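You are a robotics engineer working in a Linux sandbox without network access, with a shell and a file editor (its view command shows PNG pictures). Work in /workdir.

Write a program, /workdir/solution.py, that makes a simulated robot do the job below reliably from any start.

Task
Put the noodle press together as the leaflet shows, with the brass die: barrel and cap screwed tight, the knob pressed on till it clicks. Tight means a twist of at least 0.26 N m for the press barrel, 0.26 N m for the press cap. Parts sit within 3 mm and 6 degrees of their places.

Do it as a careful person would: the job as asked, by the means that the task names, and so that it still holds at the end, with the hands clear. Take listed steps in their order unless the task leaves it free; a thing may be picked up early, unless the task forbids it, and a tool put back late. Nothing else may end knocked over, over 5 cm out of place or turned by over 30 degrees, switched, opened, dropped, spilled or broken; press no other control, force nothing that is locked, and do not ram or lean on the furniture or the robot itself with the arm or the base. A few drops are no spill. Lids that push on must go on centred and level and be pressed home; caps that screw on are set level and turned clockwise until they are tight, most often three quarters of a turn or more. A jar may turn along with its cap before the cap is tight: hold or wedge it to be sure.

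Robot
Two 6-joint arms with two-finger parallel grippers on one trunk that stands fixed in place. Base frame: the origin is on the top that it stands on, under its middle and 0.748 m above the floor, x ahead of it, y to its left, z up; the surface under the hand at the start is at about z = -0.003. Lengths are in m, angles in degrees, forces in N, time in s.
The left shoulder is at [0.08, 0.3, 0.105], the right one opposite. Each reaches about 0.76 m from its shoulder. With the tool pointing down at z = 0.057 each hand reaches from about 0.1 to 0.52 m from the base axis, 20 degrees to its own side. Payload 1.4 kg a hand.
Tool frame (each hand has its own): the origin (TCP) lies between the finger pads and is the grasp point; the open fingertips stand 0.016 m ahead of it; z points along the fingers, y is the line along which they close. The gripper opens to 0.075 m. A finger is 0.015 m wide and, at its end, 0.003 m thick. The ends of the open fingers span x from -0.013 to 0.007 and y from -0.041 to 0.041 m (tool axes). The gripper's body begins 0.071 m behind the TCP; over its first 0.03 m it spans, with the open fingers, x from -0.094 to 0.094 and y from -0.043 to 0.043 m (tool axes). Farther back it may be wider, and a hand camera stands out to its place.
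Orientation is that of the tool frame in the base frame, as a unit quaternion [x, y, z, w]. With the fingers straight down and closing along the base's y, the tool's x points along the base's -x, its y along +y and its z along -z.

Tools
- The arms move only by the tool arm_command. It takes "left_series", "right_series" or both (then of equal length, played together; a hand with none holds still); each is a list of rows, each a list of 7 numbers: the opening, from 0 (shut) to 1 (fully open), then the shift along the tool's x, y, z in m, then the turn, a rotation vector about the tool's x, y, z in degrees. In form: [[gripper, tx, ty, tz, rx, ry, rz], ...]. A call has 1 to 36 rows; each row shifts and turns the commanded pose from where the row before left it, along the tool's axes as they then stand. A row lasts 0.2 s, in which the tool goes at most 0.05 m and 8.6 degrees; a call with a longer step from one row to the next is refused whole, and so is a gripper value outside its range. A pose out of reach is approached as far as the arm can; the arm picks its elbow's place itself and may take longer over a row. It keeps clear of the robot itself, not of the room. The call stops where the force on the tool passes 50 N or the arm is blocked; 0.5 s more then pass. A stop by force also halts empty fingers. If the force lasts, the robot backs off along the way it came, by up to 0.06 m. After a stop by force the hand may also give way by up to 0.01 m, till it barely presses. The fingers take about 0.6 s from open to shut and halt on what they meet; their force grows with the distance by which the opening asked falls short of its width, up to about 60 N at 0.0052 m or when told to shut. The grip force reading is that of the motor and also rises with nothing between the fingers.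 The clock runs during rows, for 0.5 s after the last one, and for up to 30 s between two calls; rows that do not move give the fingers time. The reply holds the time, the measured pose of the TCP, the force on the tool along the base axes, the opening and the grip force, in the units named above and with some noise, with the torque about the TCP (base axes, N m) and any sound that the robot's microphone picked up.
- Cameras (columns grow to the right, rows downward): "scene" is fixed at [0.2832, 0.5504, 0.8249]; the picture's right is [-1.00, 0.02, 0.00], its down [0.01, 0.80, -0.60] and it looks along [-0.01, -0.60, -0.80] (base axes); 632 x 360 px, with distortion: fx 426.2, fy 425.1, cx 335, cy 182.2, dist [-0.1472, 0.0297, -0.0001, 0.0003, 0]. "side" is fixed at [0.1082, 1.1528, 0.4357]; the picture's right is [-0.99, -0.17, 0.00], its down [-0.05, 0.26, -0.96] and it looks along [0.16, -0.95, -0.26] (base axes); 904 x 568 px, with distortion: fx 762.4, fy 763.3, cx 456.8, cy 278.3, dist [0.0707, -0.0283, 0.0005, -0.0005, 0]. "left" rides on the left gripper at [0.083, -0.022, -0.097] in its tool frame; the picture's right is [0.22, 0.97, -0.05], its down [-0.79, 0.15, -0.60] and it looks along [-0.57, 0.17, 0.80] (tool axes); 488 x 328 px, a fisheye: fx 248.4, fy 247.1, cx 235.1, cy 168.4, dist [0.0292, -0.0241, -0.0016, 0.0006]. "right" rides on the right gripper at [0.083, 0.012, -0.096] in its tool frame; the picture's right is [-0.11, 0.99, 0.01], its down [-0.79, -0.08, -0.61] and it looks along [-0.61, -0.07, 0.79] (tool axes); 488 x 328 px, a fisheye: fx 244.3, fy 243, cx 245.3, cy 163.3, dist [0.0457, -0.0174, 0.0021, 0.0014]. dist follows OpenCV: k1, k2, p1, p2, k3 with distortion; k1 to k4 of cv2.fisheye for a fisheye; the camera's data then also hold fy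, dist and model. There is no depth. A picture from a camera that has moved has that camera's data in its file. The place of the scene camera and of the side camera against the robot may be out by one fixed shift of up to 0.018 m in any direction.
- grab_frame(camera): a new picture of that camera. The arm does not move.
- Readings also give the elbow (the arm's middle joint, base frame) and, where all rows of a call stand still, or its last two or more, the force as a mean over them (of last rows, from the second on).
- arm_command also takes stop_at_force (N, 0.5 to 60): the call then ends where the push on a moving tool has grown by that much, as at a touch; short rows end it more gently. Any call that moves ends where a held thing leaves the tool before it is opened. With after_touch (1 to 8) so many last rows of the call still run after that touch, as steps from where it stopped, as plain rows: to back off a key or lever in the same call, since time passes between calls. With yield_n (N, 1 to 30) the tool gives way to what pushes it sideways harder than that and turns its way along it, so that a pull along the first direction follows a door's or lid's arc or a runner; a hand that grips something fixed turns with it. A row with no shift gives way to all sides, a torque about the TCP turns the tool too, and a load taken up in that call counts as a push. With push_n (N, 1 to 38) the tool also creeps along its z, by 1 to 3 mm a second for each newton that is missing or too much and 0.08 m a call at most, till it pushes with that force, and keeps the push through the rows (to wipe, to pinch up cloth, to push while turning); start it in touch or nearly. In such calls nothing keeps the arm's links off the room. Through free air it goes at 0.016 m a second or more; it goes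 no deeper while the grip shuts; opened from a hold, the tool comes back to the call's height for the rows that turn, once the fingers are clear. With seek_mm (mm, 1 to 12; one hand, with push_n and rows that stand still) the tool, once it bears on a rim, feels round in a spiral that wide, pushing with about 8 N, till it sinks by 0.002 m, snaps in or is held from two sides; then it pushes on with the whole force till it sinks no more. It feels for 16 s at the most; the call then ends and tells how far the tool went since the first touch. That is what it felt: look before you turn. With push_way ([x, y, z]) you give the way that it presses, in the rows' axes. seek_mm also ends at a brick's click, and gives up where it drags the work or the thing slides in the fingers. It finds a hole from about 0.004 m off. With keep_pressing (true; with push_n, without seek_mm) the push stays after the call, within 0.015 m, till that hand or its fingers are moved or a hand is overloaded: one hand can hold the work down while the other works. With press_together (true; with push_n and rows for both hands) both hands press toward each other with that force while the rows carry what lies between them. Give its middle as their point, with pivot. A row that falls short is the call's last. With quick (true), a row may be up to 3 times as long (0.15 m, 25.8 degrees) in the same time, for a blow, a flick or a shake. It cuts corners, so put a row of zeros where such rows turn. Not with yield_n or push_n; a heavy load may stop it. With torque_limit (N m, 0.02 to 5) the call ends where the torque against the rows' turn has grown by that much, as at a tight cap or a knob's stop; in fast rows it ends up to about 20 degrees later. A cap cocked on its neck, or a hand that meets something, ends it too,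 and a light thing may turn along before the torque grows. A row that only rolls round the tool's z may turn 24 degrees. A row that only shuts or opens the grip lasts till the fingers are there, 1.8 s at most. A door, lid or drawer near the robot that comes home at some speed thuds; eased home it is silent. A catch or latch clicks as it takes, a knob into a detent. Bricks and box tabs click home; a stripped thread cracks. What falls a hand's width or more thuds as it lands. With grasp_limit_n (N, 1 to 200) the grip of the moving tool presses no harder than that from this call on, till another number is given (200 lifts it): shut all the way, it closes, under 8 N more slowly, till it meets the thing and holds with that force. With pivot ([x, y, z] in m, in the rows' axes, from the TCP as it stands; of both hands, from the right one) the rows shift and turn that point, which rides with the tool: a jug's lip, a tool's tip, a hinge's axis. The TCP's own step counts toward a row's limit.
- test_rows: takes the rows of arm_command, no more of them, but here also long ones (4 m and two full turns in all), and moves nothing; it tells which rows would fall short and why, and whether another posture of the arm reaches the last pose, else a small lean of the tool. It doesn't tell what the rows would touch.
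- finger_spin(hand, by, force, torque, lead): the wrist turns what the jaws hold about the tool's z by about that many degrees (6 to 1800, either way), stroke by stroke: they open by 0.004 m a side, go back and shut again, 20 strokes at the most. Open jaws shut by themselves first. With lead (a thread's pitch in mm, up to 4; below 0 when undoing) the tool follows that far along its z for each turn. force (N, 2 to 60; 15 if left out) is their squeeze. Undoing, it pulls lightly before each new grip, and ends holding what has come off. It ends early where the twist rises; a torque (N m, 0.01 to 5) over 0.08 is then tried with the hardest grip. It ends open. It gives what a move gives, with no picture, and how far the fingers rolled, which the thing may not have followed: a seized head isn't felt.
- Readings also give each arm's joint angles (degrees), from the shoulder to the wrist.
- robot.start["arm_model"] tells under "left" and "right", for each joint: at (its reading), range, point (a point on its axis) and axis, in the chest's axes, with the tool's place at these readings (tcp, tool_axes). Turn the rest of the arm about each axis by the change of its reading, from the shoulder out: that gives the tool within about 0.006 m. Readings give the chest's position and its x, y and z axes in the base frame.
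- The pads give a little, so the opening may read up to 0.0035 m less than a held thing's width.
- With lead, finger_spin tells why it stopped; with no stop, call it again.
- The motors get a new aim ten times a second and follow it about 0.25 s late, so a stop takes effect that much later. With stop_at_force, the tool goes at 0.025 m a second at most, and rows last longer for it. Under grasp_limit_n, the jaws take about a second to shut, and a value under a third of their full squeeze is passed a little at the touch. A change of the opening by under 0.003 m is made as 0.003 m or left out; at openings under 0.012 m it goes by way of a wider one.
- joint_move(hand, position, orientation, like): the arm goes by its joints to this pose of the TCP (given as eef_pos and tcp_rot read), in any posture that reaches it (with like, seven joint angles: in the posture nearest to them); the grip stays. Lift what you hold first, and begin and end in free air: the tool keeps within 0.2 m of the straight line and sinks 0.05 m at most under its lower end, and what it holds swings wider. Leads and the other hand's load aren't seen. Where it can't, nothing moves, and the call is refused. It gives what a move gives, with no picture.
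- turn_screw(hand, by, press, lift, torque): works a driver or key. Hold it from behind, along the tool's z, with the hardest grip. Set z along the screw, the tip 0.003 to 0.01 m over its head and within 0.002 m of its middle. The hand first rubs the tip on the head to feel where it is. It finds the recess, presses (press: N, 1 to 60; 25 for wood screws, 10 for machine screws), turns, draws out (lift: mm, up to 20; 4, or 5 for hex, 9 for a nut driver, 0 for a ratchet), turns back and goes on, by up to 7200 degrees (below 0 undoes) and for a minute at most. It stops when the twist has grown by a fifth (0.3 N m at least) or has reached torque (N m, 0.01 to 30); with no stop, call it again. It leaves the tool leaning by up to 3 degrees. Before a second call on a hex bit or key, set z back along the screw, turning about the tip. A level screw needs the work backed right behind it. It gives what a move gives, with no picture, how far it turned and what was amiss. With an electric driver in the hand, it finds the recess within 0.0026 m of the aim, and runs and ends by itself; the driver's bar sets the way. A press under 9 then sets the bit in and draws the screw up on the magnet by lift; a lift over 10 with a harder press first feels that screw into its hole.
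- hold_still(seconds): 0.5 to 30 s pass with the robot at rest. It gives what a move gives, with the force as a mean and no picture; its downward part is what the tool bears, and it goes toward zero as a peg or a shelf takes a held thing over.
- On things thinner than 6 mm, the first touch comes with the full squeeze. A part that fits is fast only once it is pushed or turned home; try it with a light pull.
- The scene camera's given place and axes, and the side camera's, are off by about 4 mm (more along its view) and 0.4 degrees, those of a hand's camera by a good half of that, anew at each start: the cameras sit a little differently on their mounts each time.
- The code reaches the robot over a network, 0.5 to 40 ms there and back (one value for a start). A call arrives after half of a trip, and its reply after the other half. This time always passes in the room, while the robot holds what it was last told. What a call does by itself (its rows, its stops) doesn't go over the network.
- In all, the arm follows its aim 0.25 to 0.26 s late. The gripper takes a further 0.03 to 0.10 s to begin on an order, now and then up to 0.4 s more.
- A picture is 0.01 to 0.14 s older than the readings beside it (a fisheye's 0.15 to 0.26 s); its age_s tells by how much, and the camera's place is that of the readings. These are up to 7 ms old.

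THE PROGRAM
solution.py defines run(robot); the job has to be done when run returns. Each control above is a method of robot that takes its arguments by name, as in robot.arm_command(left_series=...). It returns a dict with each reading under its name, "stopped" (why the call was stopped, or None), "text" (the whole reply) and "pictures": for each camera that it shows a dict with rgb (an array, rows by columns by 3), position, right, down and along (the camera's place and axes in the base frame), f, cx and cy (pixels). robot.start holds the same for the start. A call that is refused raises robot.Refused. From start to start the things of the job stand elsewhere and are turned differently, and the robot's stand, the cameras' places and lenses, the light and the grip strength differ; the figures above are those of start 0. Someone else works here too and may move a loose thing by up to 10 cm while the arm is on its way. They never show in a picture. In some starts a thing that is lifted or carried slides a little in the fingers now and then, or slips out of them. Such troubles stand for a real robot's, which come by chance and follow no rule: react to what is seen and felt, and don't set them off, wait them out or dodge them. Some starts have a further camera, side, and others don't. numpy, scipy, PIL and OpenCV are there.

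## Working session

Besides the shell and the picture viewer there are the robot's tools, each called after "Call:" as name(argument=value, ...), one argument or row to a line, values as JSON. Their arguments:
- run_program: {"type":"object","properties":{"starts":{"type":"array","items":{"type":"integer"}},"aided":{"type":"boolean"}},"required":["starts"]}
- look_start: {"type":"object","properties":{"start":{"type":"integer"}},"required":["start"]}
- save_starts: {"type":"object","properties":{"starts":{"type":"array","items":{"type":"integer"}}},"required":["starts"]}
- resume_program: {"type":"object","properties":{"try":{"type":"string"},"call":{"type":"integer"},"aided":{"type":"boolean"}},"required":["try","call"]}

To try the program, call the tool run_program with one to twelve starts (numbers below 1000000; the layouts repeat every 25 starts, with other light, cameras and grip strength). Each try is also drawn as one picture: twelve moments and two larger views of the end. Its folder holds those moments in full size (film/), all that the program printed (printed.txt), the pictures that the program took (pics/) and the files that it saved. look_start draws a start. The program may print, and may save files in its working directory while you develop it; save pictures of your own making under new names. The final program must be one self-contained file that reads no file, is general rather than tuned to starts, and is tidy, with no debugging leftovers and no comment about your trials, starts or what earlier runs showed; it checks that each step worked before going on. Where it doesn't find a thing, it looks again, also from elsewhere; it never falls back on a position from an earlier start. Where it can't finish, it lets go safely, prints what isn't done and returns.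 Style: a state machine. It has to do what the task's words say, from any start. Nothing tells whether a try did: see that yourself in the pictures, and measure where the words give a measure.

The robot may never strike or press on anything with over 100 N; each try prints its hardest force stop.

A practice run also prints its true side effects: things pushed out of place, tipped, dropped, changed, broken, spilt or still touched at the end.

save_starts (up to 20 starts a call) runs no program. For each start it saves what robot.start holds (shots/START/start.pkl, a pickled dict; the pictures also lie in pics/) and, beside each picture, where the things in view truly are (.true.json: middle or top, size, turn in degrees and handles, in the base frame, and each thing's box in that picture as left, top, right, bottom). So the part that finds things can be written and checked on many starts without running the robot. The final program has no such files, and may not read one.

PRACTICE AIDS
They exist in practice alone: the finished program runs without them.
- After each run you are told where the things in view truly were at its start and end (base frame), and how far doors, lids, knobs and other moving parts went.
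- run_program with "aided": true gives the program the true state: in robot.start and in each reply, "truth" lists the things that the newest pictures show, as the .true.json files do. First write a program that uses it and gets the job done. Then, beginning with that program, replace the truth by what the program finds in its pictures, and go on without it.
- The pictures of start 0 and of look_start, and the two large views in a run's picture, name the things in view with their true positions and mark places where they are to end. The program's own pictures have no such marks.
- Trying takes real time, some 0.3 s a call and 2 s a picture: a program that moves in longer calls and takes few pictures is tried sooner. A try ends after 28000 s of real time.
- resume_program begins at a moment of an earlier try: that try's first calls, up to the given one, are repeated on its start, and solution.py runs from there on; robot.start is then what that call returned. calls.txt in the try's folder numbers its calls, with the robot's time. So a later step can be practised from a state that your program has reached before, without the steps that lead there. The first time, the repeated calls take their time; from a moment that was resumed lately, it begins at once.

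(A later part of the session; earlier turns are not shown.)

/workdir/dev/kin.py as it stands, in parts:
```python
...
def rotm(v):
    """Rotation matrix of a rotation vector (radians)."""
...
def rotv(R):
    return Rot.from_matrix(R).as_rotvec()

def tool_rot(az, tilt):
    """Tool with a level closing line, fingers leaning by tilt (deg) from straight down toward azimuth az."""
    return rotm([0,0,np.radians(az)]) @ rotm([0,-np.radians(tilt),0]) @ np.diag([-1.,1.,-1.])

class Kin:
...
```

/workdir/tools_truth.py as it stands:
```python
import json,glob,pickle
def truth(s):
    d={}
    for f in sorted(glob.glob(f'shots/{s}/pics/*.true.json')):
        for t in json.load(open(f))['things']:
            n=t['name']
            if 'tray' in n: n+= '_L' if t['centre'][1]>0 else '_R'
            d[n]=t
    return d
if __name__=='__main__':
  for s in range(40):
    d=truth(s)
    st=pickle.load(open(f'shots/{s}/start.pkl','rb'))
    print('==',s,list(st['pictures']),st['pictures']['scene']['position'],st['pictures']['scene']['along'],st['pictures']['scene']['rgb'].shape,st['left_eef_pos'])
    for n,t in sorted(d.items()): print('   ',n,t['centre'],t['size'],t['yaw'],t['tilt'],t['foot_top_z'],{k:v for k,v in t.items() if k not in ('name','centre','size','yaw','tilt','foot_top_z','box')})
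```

View /tmp/m.png

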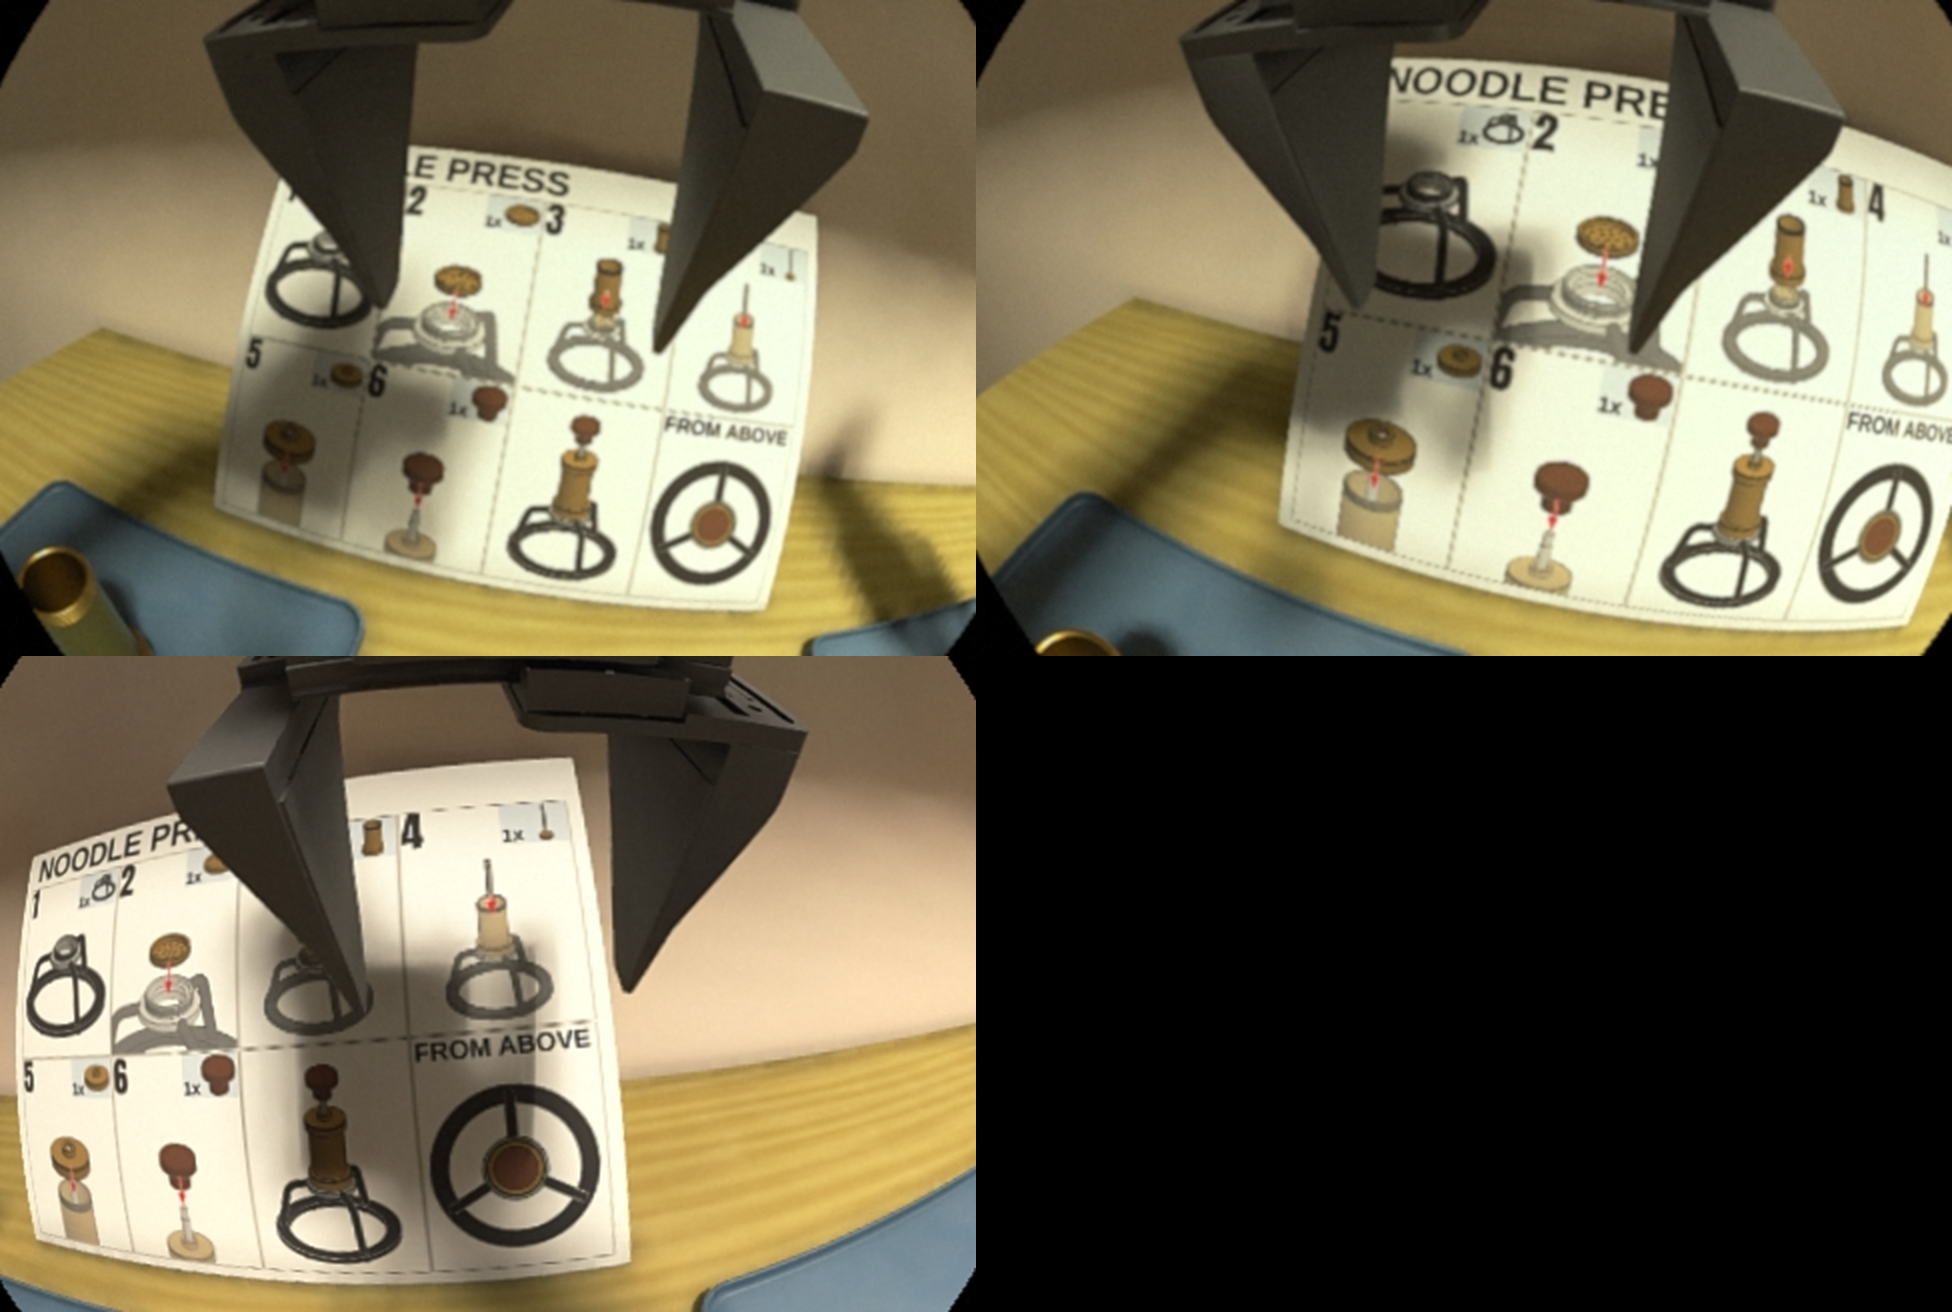

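```bash
cd /workdir/dev && cat > ex_base.py <<'E'
import time, pickle, cv2
LOG=[]
class Arm:
    def __init__(s, robot, side):
        s.r=robot; s.side=side; s.last=robot.start
        s.K=Kin(robot.start['arm_model'][side],np.array(robot.start['chest position'])) if 'arm_model' in robot.start else None
        s.g=1.0; s.c=s.pose(); s.base=np.array([0.06,0.3 if side=='left' else -0.3,0])
    def pose(s):
        return np.array(s.last[s.side+'_eef_pos']),Rot.from_quat(s.last[s.side+'_tcp_rot']).as_matrix()
    def az(s,p): return np.degrees(np.arctan2(p[1]-s.base[1],p[0]-s.base[0]))
    def cmd(s,rows,**k):
        s.last=s.r.arm_command(**{s.side+'_series':[[float(x) for x in r] for r in rows]},**k); return s.last
    def go(s,p,R,step=0.03,ang=7,still=0,**k):
        p0,R0=s.c; p=np.array(p,float)
        w=rotv(R0.T@R); n=int(max(1,np.ceil(np.linalg.norm(p-p0)/step),np.ceil(np.degrees(np.linalg.norm(w))/ang)))
        rows=[]
        for i in range(n):
            Ri=R0@rotm(w*i/n)
            rows.append([s.g,*(Ri.T@(p-p0)/n),*np.degrees(w/n)])
        s.cmd(rows+[[s.g,0,0,0,0,0,0]]*still,**k); s.c=p,R
        p1,R1=s.pose()
        print(s.side,'t',s.last['time_s'],'n',n,'err mm',np.round((p1-p)*1e3,1),'deg',np.round(np.degrees(rotv(R1@R.T)),1),'F',s.last[s.side+'_force'],s.last['stopped'] or '')
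    def snap(s,cam=None):
        r=s.r.grab_frame(camera=cam or s.side)
        LOG.append(dict(side=s.side,cam=cam or s.side,pic=r['pictures'][cam or s.side],read={k:v for k,v in s.last.items() if k not in('pictures',)},truth=r.get('truth'),cmd=s.c))
        pickle.dump(LOG,open('log.pkl','wb'))
        return r
def TR(r): return {t['name']:t for t in r['truth']}
def dirv(a): return np.array([np.cos(np.radians(a)),np.sin(np.radians(a)),0])
E
cat > ex1.py <<'E'
def run(robot):
    L=Arm(robot,'left'); Rr=Arm(robot,'right'); T=TR(robot.start)
    def view(A,n,z,fw,tilt,da=0):
        c=np.array(T[n]['centre']); a=A.az(c)+da; p=c+fw*dirv(a); p[2]=z
        A.go(p,tool_rot(a,tilt),still=2); A.snap()
    L.go([0.36,0.3,0.2],tool_rot(0,20)); Rr.go([0.36,-0.3,0.2],tool_rot(0,20))
    view(Rr,'press stand',0.15,0.0,25)
    view(Rr,'press stand',0.125,0.04,25)
    view(Rr,'press stand',0.13,0.03,40)
    view(Rr,'press stand',0.13,0.02,60)
    view(Rr,'press stand',0.13,-0.05,60)
    view(Rr,'press stand',0.15,-0.05,15)
    view(Rr,'press stand',0.12,-0.02,12)
    view(Rr,'press stand',0.19,-0.03,25)
    view(Rr,'press piston',0.17,0.0,15)
    view(Rr,'press piston',0.16,-0.05,30)
    view(Rr,'press piston',0.10,-0.04,30)
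    view(Rr,'press piston',0.05,-0.03,30)
    view(Rr,'press cap',0.08,0.0,0)
    view(Rr,'press cap',0.045,0.05,0)
    view(Rr,'press cap',0.045,0.04,40)
    view(Rr,'press cap',0.09,0.04,20)
    view(Rr,'wooden knob',0.09,0.04,10)
    view(Rr,'wooden knob',0.06,0.03,45)
    view(Rr,'wooden knob',0.15,0.03,10)
    view(L,'press barrel',0.15,0.0,10)
    view(L,'press barrel',0.12,0.05,5)
    view(L,'press barrel',0.125,0.02,35)
    view(L,'press barrel',0.125,-0.05,35)
    view(L,'press barrel',0.06,-0.05,45)
    view(L,'brass die',0.06,0.03,0)
    view(L,'brass die',0.035,0.05,0)
    view(L,'brass die',0.035,0.05,30)
    view(L,'star die',0.04,0.04,10)
E
cat kin.py ex_base.py ex1.py > ../solution.py
```

```text
(no output)
```

Call:
run_program(
  starts=[0],
  aided=true,
)

```text
start 0: the program ran to its end; ended at 53 s after 58 calls; force stops 0; side effects: none; picture: runs/005_start0/film.png
truly, at the start (base frame, m): press stand middle [0.387, 0.027, 0.044], turned -3.0 degrees; brass die middle [0.268, 0.261, 0.005], turned -5.0 degrees; press piston middle [0.384, -0.203, 0.064], turned 63.0 degrees; press barrel middle [0.404, 0.291, 0.046], turned -70.0 degrees; press cap middle [0.218, -0.188, 0.011], turned 75.0 degrees; wooden knob middle [0.287, -0.322, 0.02], turned 139.0 degrees; blue tray middle [0.361, 0.317, 0.003], turned -95.0 degrees; blue tray middle [0.327, -0.284, 0.003], turned -92.0 degrees; star die middle [0.294, 0.363, 0.005], turned 175.0 degrees; noodle press leaflet middle [0.64, 0.081, 0.13], turned -96.0 degrees
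truly, at the end (base frame, m): press stand middle [0.387, 0.027, 0.044], turned -3.0 degrees; brass die middle [0.268, 0.261, 0.005], turned -5.0 degrees; press piston middle [0.384, -0.203, 0.064], turned 63.0 degrees; press barrel middle [0.421, 0.292, 0.046], turned -70.0 degrees; press cap middle [0.218, -0.188, 0.011], turned 75.0 degrees; wooden knob middle [0.287, -0.322, 0.02], turned 139.0 degrees; star die middle [0.294, 0.363, 0.005], turned 175.0 degrees; blue tray middle [0.361, 0.317, 0.003], turned -95.0 degrees; blue tray middle [0.327, -0.284, 0.003], turned -92.0 degrees; noodle press leaflet middle [0.64, 0.081, 0.13], turned -96.0 degrees
left t 1.2 n 3 err mm [-3.5 -1.1 -0.7] deg [-0.4  1.1  0.2] F [1.3, -0.5, 2.4] 
right t 2.3 n 3 err mm [-4.4  1.6 -2.1] deg [ 0.4  1.2 -0.2] F [2.5, -0.2, 2.3] 
right t 5.7 n 12 err mm [0.6 1.3 1.9] deg [ 0.6 -0.5 -0.4] F [-3.7, -4.1, -3.4] 
right t 7.0 n 2 err mm [0.6 0.  2.6] deg [ 0.5 -0.4 -0.4] F [-6.1, -6.5, -3.6] 
right t 8.5 n 3 err mm [-1.7 -2.8 -2.5] deg [-0.6  0.7 -0.5] F [4.0, 5.1, 1.3] 
right t 10.1 n 3 err mm [-1.  -1.5 -3.3] deg [-0.6  0.8 -0.3] F [3.4, 3.4, 2.1] 
right t 11.6 n 3 err mm [-0.6 -0.5 -1. ] deg [-0.2  0.6 -0.4] F [2.5, 3.0, 0.9] 
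right t 13.9 n 7 err mm [-0.4  1.   1. ] deg [ 0.8 -0.1 -0.1] F [-4.9, -5.5, -3.3] 
right t 15.4 n 2 err mm [0.1 1.6 1.2] deg [ 0.6 -0.   0. ] F [-5.5, -5.4, -2.5] 
right t 17.0 n 3 err mm [-1.2 -1.1 -1.7] deg [-0.3  0.8 -0.2] F [4.7, 4.2, 3.6] 
right t 19.5 n 8 err mm [ 1.9  0.1 -0.9] deg [ 0.3 -0.1 -0.2] F [4.9, 1.3, 1.7] 
right t 21.0 n 3 err mm [-0.9 -2.  -2.4] deg [ 0.   0.7 -0.2] F [2.8, 2.1, 1.9] 
right t 22.6 n 3 err mm [-0.8  0.1  0. ] deg [0.1 0.4 0.1] F [-0.8, -1.5, 2.5] 
right t 23.9 n 2 err mm [-1.6  0.   0.4] deg [0.1 0.4 0.1] F [-0.6, -0.7, 1.7] 
right t 26.0 n 6 err mm [ 1.6  0.5 -0.8] deg [ 0.4 -0.2  0.4] F [-1.9, -2.8, -1.3] 
right t 27.5 n 3 err mm [-1.5 -1.6  0.4] deg [0.  0.4 0.4] F [-2.4, -2.6, -1.0] 
right t 29.7 n 6 err mm [-0.6 -1.5 -1.1] deg [-0.6  0.4 -0.3] F [2.7, 1.9, 1.9] 
right t 31.2 n 3 err mm [ 1.   1.8 -1.7] deg [ 0.6 -0.4  0.4] F [-1.7, -3.1, -2.4] 
right t 33.6 n 7 err mm [ 0.5 -0.5 -0.2] deg [ 0.3 -0.4  0.3] F [-2.9, 1.4, -1.8] 
right t 35.5 n 5 err mm [-2.5 -0.4 -2.5] deg [-0.1  0.8  0.2] F [1.9, -0.6, 1.6] 
right t 37.4 n 5 err mm [ 1.5  0.4 -2.5] deg [ 0.2 -0.5  0.1] F [-3.6, 0.0, -2.3] 
left t 39.0 n 3 err mm [ 0.7 -0.2 -0.3] deg [-0.4 -0.6  0.2] F [-5.1, 0.8, -2.6] 
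left t 40.3 n 2 err mm [1.3 0.4 0.1] deg [-0.3 -0.7  0.3] F [-7.3, 0.5, -2.3] 
left t 42.2 n 5 err mm [-1.7 -0.4 -0.8] deg [-0.2  0.6 -0. ] F [4.2, 1.4, 2.8] 
left t 43.8 n 3 err mm [ 4.3 -0.2  1.7] deg [-0.2 -0.7  0.2] F [3.7, 0.5, 1.5] 
left t 45.3 n 3 err mm [-0.5 -0.6 -2.2] deg [-0.1  0.8  0.1] F [3.6, -0.1, 1.8] 
left t 47.6 n 7 err mm [ 1.7  1.4 -1.4] deg [-0.1 -0.7  0.2] F [-3.2, 0.7, -1.0] 
left t 49.0 n 2 err mm [4.7 6.4 3.5] deg [ 1.9 -1.6  0.2] F [-3.6, 0.3, 14.6] 
left t 50.9 n 5 err mm [-1.5  1.1 -0.5] deg [0.4 0.5 0.3] F [3.0, -0.3, 1.0] 
left t 52.9 n 5 err mm [ 1.5  0.7 -0.8] deg [-0.3 -0.6 -0.1] F [-4.9, -0.8, -0.7]
```

```bash
cd /workdir/dev; cat > mont.py <<'E'
import sys,pickle,numpy as np,cv2
def mont(ims,cols,out='/tmp/m.png',sc=1,labels=None):
    h=max(i.shape[0] for i in ims);w=max(i.shape[1] for i in ims)
    h=int(h*sc);w=int(w*sc)
    M=np.zeros((h*((len(ims)+cols-1)//cols),w*cols,3),np.uint8)
    for k,i in enumerate(ims):
        i=cv2.resize(np.ascontiguousarray(i),(int(i.shape[1]*sc),int(i.shape[0]*sc)),interpolation=cv2.INTER_CUBIC if sc>=1 else cv2.INTER_AREA)
        cv2.putText(i,str(labels[k] if labels else k),(3,14),0,0.5,(255,255,0),1)
        M[k//cols*h:k//cols*h+i.shape[0],k%cols*w:k%cols*w+i.shape[1]]=i
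    cv2.imwrite(out,M[...,::-1])
if __name__=='__main__':
    L=pickle.load(open(sys.argv[1],'rb'))
    idx=eval(sys.argv[2]); sc=float(sys.argv[3]); cols=int(sys.argv[4])
    idx=[i for i in idx if i<len(L)]
    mont([L[i]['pic']['rgb'][::-1,::-1] for i in idx],cols,sc=sc,labels=list(idx))
E
ls ../runs/005_start0; python3 mont.py ../runs/005_start0/log.pkl "range(28)" 0.75 5
```

```text
calls.txt
film
film.png
log.pkl
pics
printed.txt
solution.py
```

View /tmp/m.png

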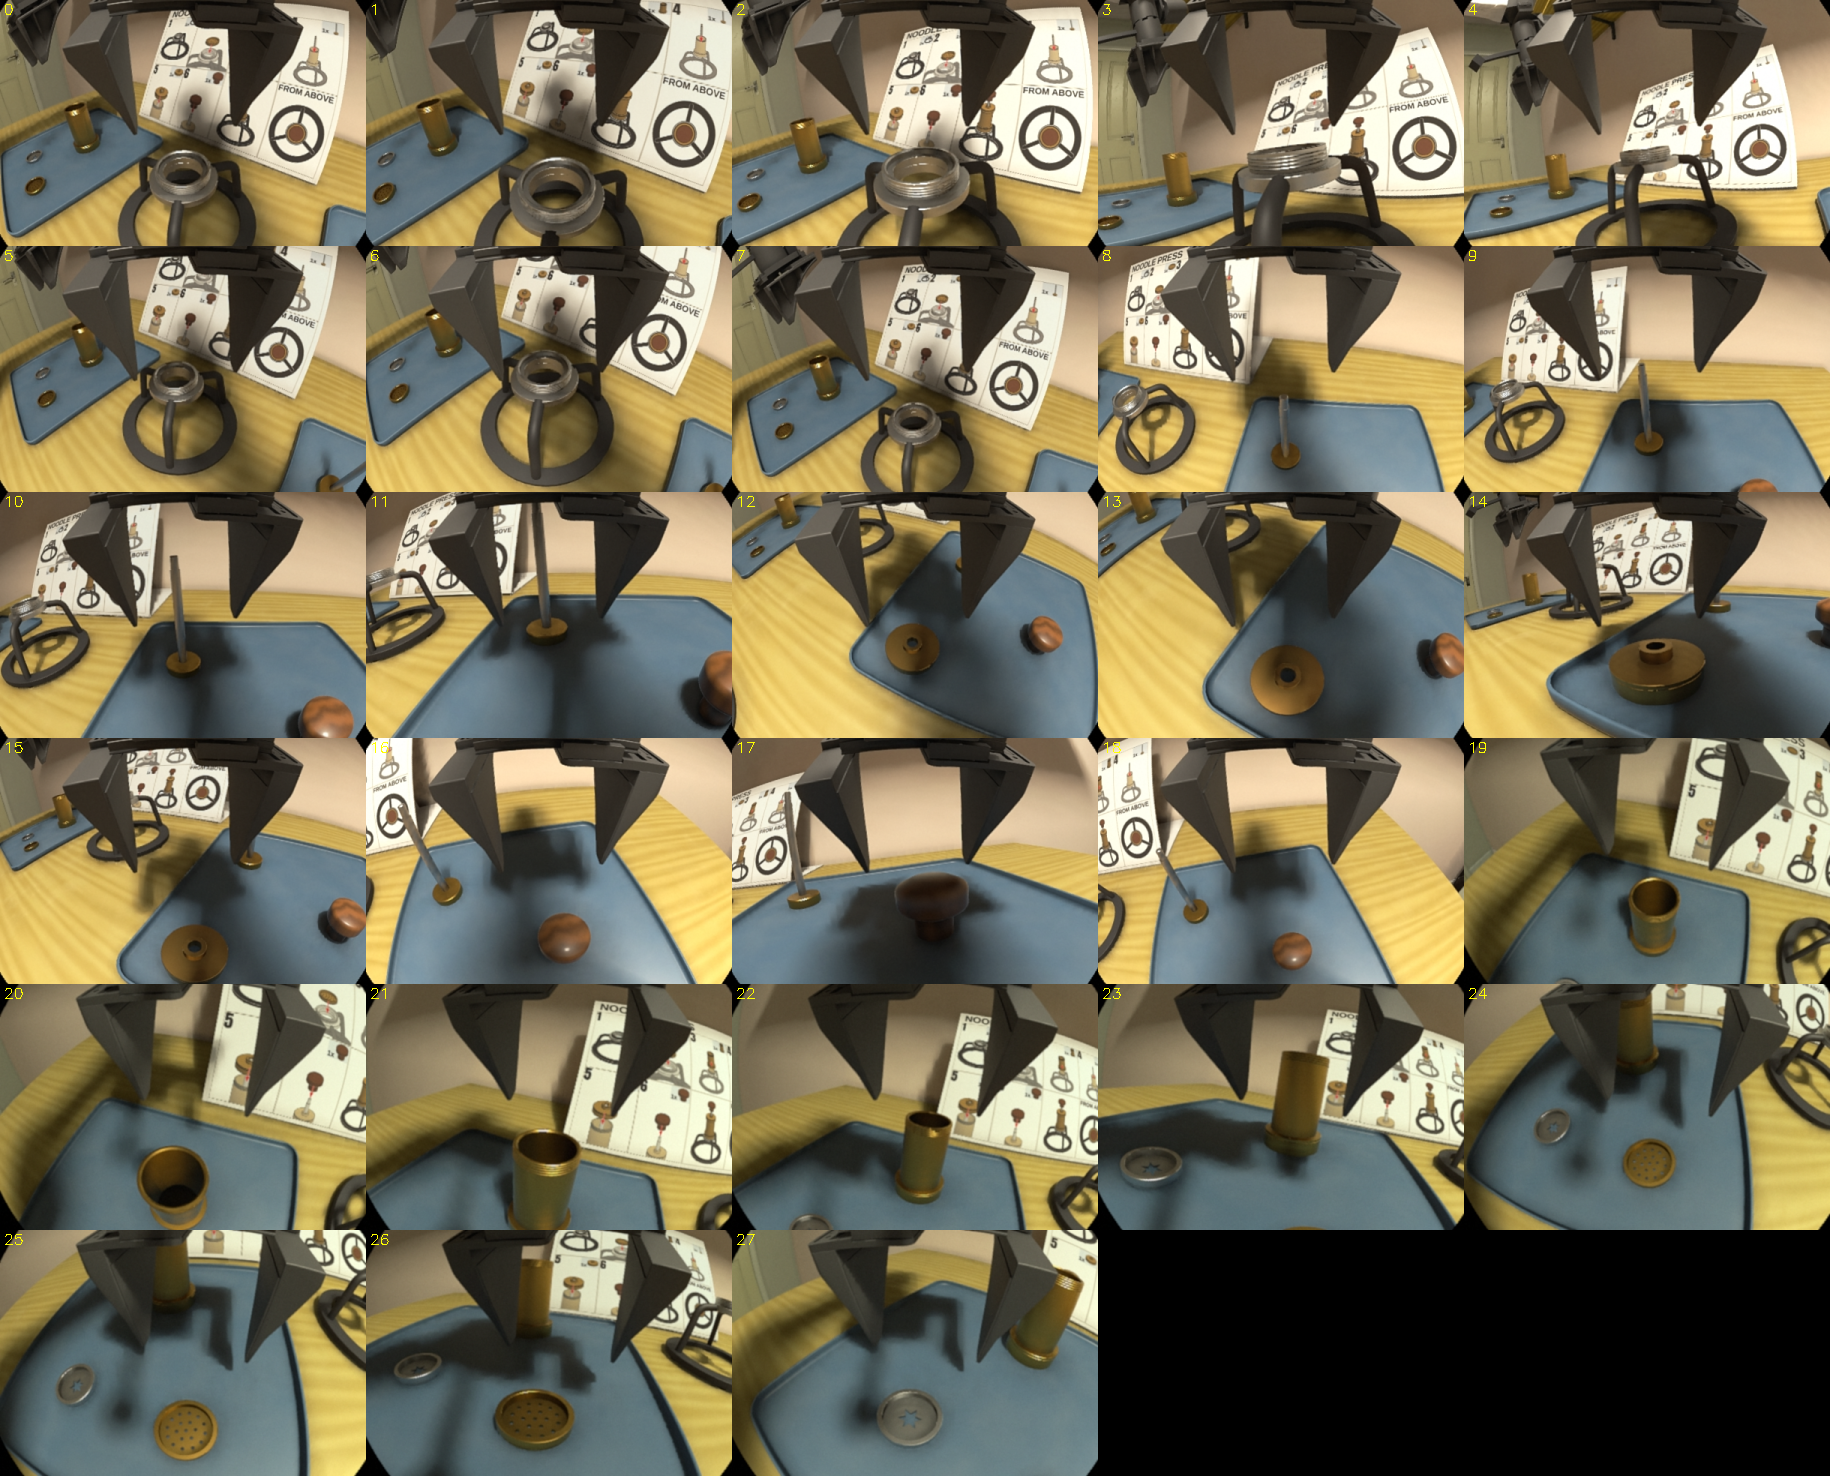

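```bash
cd /workdir/dev; cat > /tmp/z.py <<'E'
import sys; sys.path.insert(0,'/workdir/dev')
from mont import *
L=pickle.load(open('../runs/005_start0/log.pkl','rb'))
for i in range(22,28): print(i,[t['centre'] for t in L[i]['truth'] if t['name']=='press barrel'])
print(L[1]['truth'][0])
def crop(i,cx,cy,r):
    im=L[i]['pic']['rgb'][::-1,::-1]; im=cv2.copyMakeBorder(np.ascontiguousarray(im),r,r,r,r,0)
    c=im[cy:cy+2*r,cx:cx+2*r]
    c=(255*(c/255.)**0.7).astype(np.uint8)
    return cv2.resize(c,(560,560),interpolation=cv2.INTER_CUBIC)
mont([crop(1,255,260,80),crop(2,245,240,80),crop(3,257,225,80),crop(14,257,235,75),crop(17,265,225,65),crop(10,233,115,40)],3)
E
python3 /tmp/z.py
```

```text
22 [[0.404, 0.291, 0.046]]
23 [[0.404, 0.291, 0.046]]
24 [[0.404, 0.291, 0.046]]
25 [[0.421, 0.292, 0.046]]
26 [[0.421, 0.292, 0.046]]
27 [[0.421, 0.292, 0.046]]
{'name': 'press stand', 'centre': [0.387, 0.027, 0.044], 'size': [0.166, 0.164, 0.094], 'yaw': -3.0, 'tilt': 0, 'foot_top_z': [-0.003, 0.092]}
```

View /tmp/m.png

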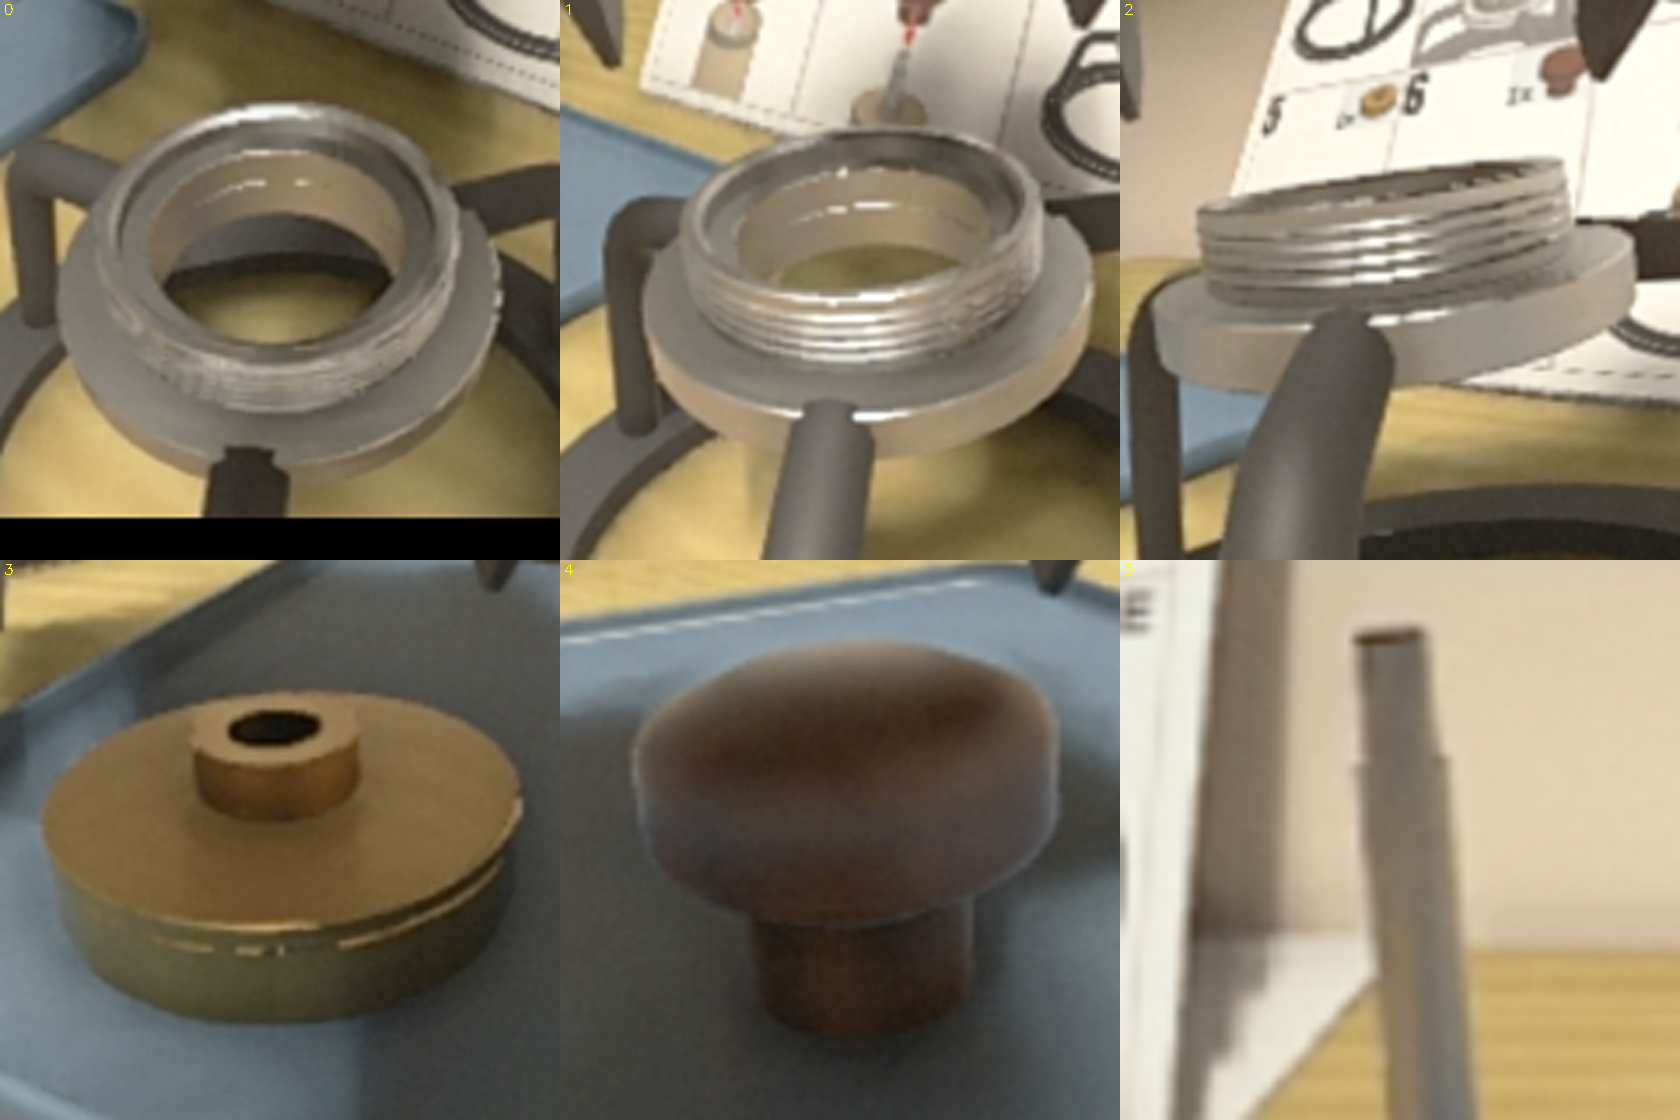

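```bash
cd /workdir; cat > /tmp/t.py <<'E'
import sys; sys.path.insert(0,'/workdir')
from tools_truth import *
import numpy as np
names=['press stand','brass die','press barrel','press piston','press cap','wooden knob']
M=np.array([[truth(s)[n]['size'] for n in names] for s in range(25)]).reshape(25,-1)
sc=(M*M.mean(0)).sum(1)/(M.mean(0)**2).sum(); sc*=M[:,0].mean()/0.17
print(np.round(sc,3))
for n,r in zip(names,(M/sc[:,None]).mean(0).reshape(-1,3)): print(n,np.round(r*1e3,2))
print(np.mean([truth(s)['brass die']['foot_top_z'][0]-truth(s)['press stand']['foot_top_z'][0] for s in range(25)]))
from scipy.spatial.transform import Rotation as Rot
for side in('left','right'):
  A=[]
  for s in range(40):
    st=pickle.load(open(f'shots/{s}/start.pkl','rb')); p=st['pictures'][side]
    R=Rot.from_quat(st[side+'_tcp_rot']).as_matrix()
    A.append(np.r_[R.T@(p['position']-st[side+'_eef_pos']),R.T@p['along'],p['f'],p['cx'],p['cy'],p['rgb'].shape[:2],p['rgb'].mean()])
  A=np.array(A); np.set_printoptions(suppress=True,precision=3,linewidth=150); print(A.min(0),A.max(0),sep='\n')
E
python3 /tmp/t.py; cd dev; python3 -c "
from mont import *
ims=[]
for s in range(1,21):
    st=pickle.load(open(f'../shots/{s}/start.pkl','rb')); ims.append(st['pictures']['left' if s%2 else 'right']['rgb'][::-1,::-1])
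mont(ims,5,sc=0.7)"
```

```text
[0.977 1.025 0.974 1.032 1.001 0.971 0.964 1.025 1.007 1.024 0.992 1.013
 0.999 1.005 1.013 0.964 1.03  1.036 1.016 0.988 0.998 1.024 1.025 0.993
 0.992]
press stand [170.   168.01  96.54]
brass die [43.44 43.44  7.89]
press barrel [57.88 56.4  92.75]
press piston [ 40.18  40.18 128.51]
press cap [56.   54.57 20.33]
wooden knob [44.4  44.4  37.74]
0.004
[  0.075  -0.022  -0.099  -0.713   0.068   0.695 214.9   229.4   154.6   328.    488.     73.573]
[  0.087  -0.011  -0.093  -0.574   0.191   0.808 250.4   258.    173.8   328.    488.    130.511]
[  0.074   0.011  -0.101  -0.7    -0.211   0.703 213.4   232.8   154.2   328.    488.     91.895]
[  0.087   0.023  -0.094  -0.589  -0.054   0.798 258.3   258.6   173.8   328.    488.    142.013]
```

View /tmp/m.png

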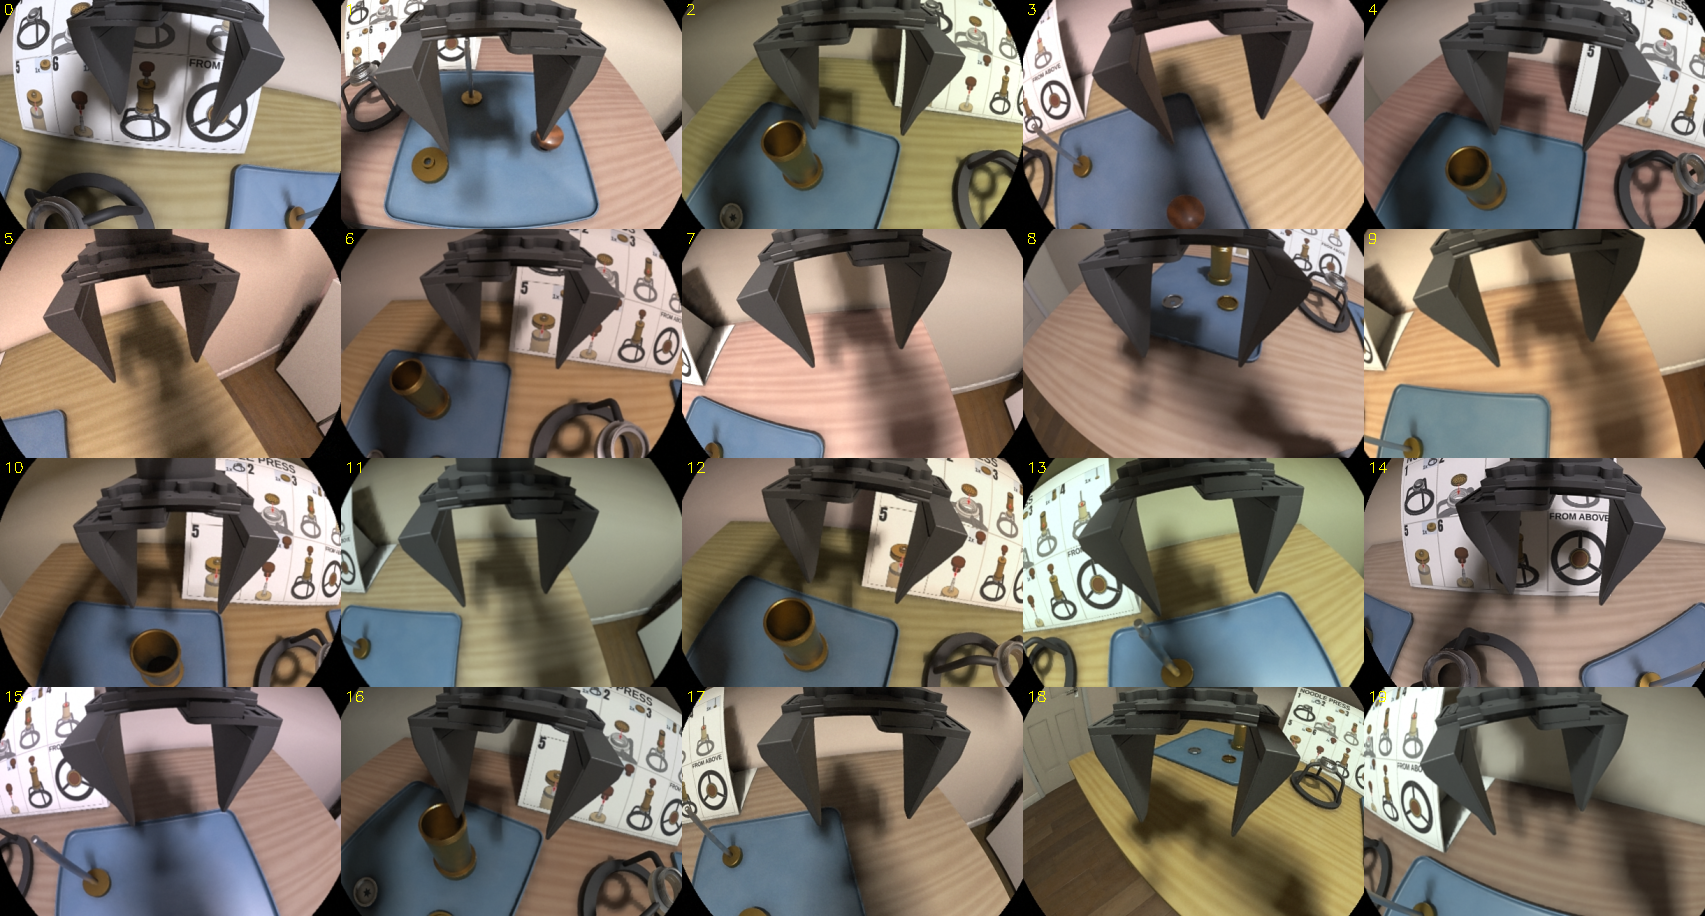

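```bash
cd /workdir/dev; cat > vis0.py <<'E'
import numpy as np, cv2
from kin import *
class Cam:
    def __init__(s,pic):
        s.rgb=np.ascontiguousarray(pic['rgb']); s.p=np.array(pic['position'],float)
        u,_,vt=np.linalg.svd(np.array([pic['right'],pic['down'],pic['along']],float).T); s.R=u@vt
        s.f=np.array([pic['f'],pic['fy']]); s.c=np.array([pic['cx'],pic['cy']]); s.k=np.array(pic['dist']); s.fish=pic['model']=='fisheye'
        s.img=np.sqrt(cv2.GaussianBlur(s.rgb.astype(np.float32),(0,0),0.7)+4)
    def pix(s,X):
        r=np.hypot(X[...,0],X[...,1])+1e-12; k=s.k
        if s.fish:
            t=np.arctan2(r,X[...,2]); t2=np.minimum(t*t,2.2)
            d=t*(1+t2*(k[0]+t2*(k[1]+t2*(k[2]+t2*k[3]))))
            return X[...,:2]*(d/r)[...,None]*s.f+s.c
        x=X[...,:2]/X[...,2:]; r2=(x*x).sum(-1,keepdims=True)
        return x*(1+r2*(k[0]+r2*k[1]))*s.f+s.c
    def proj(s,P): return s.pix((P-s.p)@s.R)

def hidden(prof,P,c):
    """which points P (body frame) are hidden from the eye c by the body"""
    a=prof[:,:2]; b=np.roll(a,-1,0); d=c-P; L=np.linalg.norm(d,axis=1,keepdims=True); d=d/L
    hid=np.zeros(len(P),bool); eps=0.0006
    A=d[:,0]**2+d[:,1]**2; B=P[:,0]*d[:,0]+P[:,1]*d[:,1]; C=P[:,0]**2+P[:,1]**2
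    for (r0,z0),(r1,z1) in zip(a,b):
        if r0==0 and r1==0: continue
        if abs(z1-z0)<1e-7:
            t=(z0-P[:,2])/(d[:,2]+1e-12); r2=A*t*t+2*B*t+C
            hid|=(t>eps)&(t<L[:,0])&(r2>min(r0,r1)**2)&(r2<max(r0,r1)**2)
        else:
            m=(r1-r0)/(z1-z0); g=r0+m*(P[:,2]-z0); h=m*d[:,2]
            qa=A-h*h+1e-12; qb=B-g*h; qc=C-g*g; D=qb*qb-qa*qc; sq=np.sqrt(np.maximum(D,0))
            for t in ((-qb+sq)/qa,(-qb-sq)/qa):
                z=P[:,2]+t*d[:,2]
                hid|=(D>0)&(t>eps)&(t<L[:,0])&(z>min(z0,z1))&(z<max(z0,z1))
    return hid

def edges(prof,c,step):
    """points, tangents, vertex index (fractional), outline flag"""
    a=prof[:,:2]; n=len(a); t=np.roll(a,-1,0)-a; ln=np.linalg.norm(t,axis=1); nrm=np.c_[t[:,1],-t[:,0]]/ln[:,None]
    rho=np.hypot(c[0],c[1])+1e-9; az=np.arctan2(c[1],c[0]); P=[];T=[];I=[];O=[]
    for i,(r,z) in enumerate(a):
        if r>0 and prof[i,2]>=0:
            k=max(12,int(2*np.pi*r/step)); ph=az+(np.arange(k)+.5)*2*np.pi/k
            f=[nrm[j,0]*(rho*np.cos(ph-az)-r)+nrm[j,1]*(c[2]-z)>0 for j in (i-1,i)]
            keep=(f[0]|f[1]) if prof[i,2]>0 else f[0]^f[1]; ph=ph[keep]
            P.append(np.c_[r*np.cos(ph),r*np.sin(ph),z+0*ph]); T.append(np.c_[-np.sin(ph),np.cos(ph),0*ph]); I.append(i+0*ph); O.append((f[0]^f[1])[keep])
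        if nrm[i,0]>0.05:
            cs=(r-nrm[i,1]*(c[2]-z)/nrm[i,0])/rho; k=int(round(ln[i]/step))
            if abs(cs)<1 and k:
                u=(np.arange(k)+.5)/k
                for ph in (az+np.arccos(cs),az-np.arccos(cs)):
                    rr=r+u*t[i,0]; P.append(np.c_[rr*np.cos(ph),rr*np.sin(ph),z+u*t[i,1]]); I.append(i+u); O.append(u>0)
                    T.append(np.tile([t[i,0]*np.cos(ph)/ln[i],t[i,0]*np.sin(ph)/ln[i],t[i,1]/ln[i]],(k,1)))
    P,T,I,O=map(np.concatenate,(P,T,I,O)); v=~hidden(prof,P,c)
    return P[v],T[v],I[v],O[v]
def pr(l): 
    a=np.array([tuple(x)+(1,)*(3-len(x)) for x in l],float); a[:,:2]/=1000; return a
PROF={
'foot':pr([(67,0),(85,0),(85,12),(67,12)]),
'neck':pr([(17.5,80),(32,80),(32,87),(24.8,87),(24.8,96.5),(22.3,96.5),(22.3,92.5),(17.5,92.5)]),
'die':pr([(0,0),(21.7,0),(21.7,7.9),(18.5,7.9),(18.5,3),(0,3)]),
'barrel':pr([(25.5,0),(28,0),(28,12),(24,12),(24,92.7),(20.8,92.7),(20.8,12),(25.5,10)]),
'piston':pr([(0,0),(20.1,0),(20.1,8),(4.2,8),(4.2,118),(3.3,118),(3.3,128.5),(0,128.5)]),
'cap':pr([(25,0),(27.3,0),(27.3,13),(9,13),(9,20.3),(5,20.3),(5,10),(25,10)]),
'knob':pr([(0,0),(12,0),(12,17),(20,18,0),(22.2,21,0),(22.2,29,0),(20,33,0),(12,36.5,0),(0,37.7,0)]),
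}
NAME={'press stand':['foot','neck'],'brass die':['die'],'star die':['die'],'press barrel':['barrel'],'press piston':['piston'],'press cap':['cap'],'wooden knob':['knob']}
def draw(im,uv,sc,col=(0,255,0)):
    for u,v in uv:
        if np.isfinite(u) and 0<=u<im.shape[1]/sc and 0<=v<im.shape[0]/sc: cv2.circle(im,(int(((u+.5)*sc-.5)*16),int(((v+.5)*sc-.5)*16)),int(8+2*sc),col,-1,cv2.LINE_AA,4)
E
cat > /tmp/z.py <<'E'
import sys; sys.path.insert(0,'/workdir/dev')
from mont import *; from vis0 import *
L=pickle.load(open('../runs/005_start0/log.pkl','rb'))
ims=[]
for i in [0,3,6,10,12,17,19,23,24]:
    c=Cam(L[i]['pic']); sc=1.25; im=cv2.resize(c.rgb,None,fx=sc,fy=sc)
    for t in L[i]['truth']:
        for n in NAME.get(t['name'],[]):
            o=np.r_[t['centre'][:2],t['foot_top_z'][0]]; pf=PROF[n]*[.977,.977,1]
            P=edges(pf,c.p-o,0.004)[0]+o; draw(im,c.proj(P),sc)
    ims.append(im[::-1,::-1])
mont(ims,3)
E
python3 /tmp/z.py
```

```text
(no output)
```

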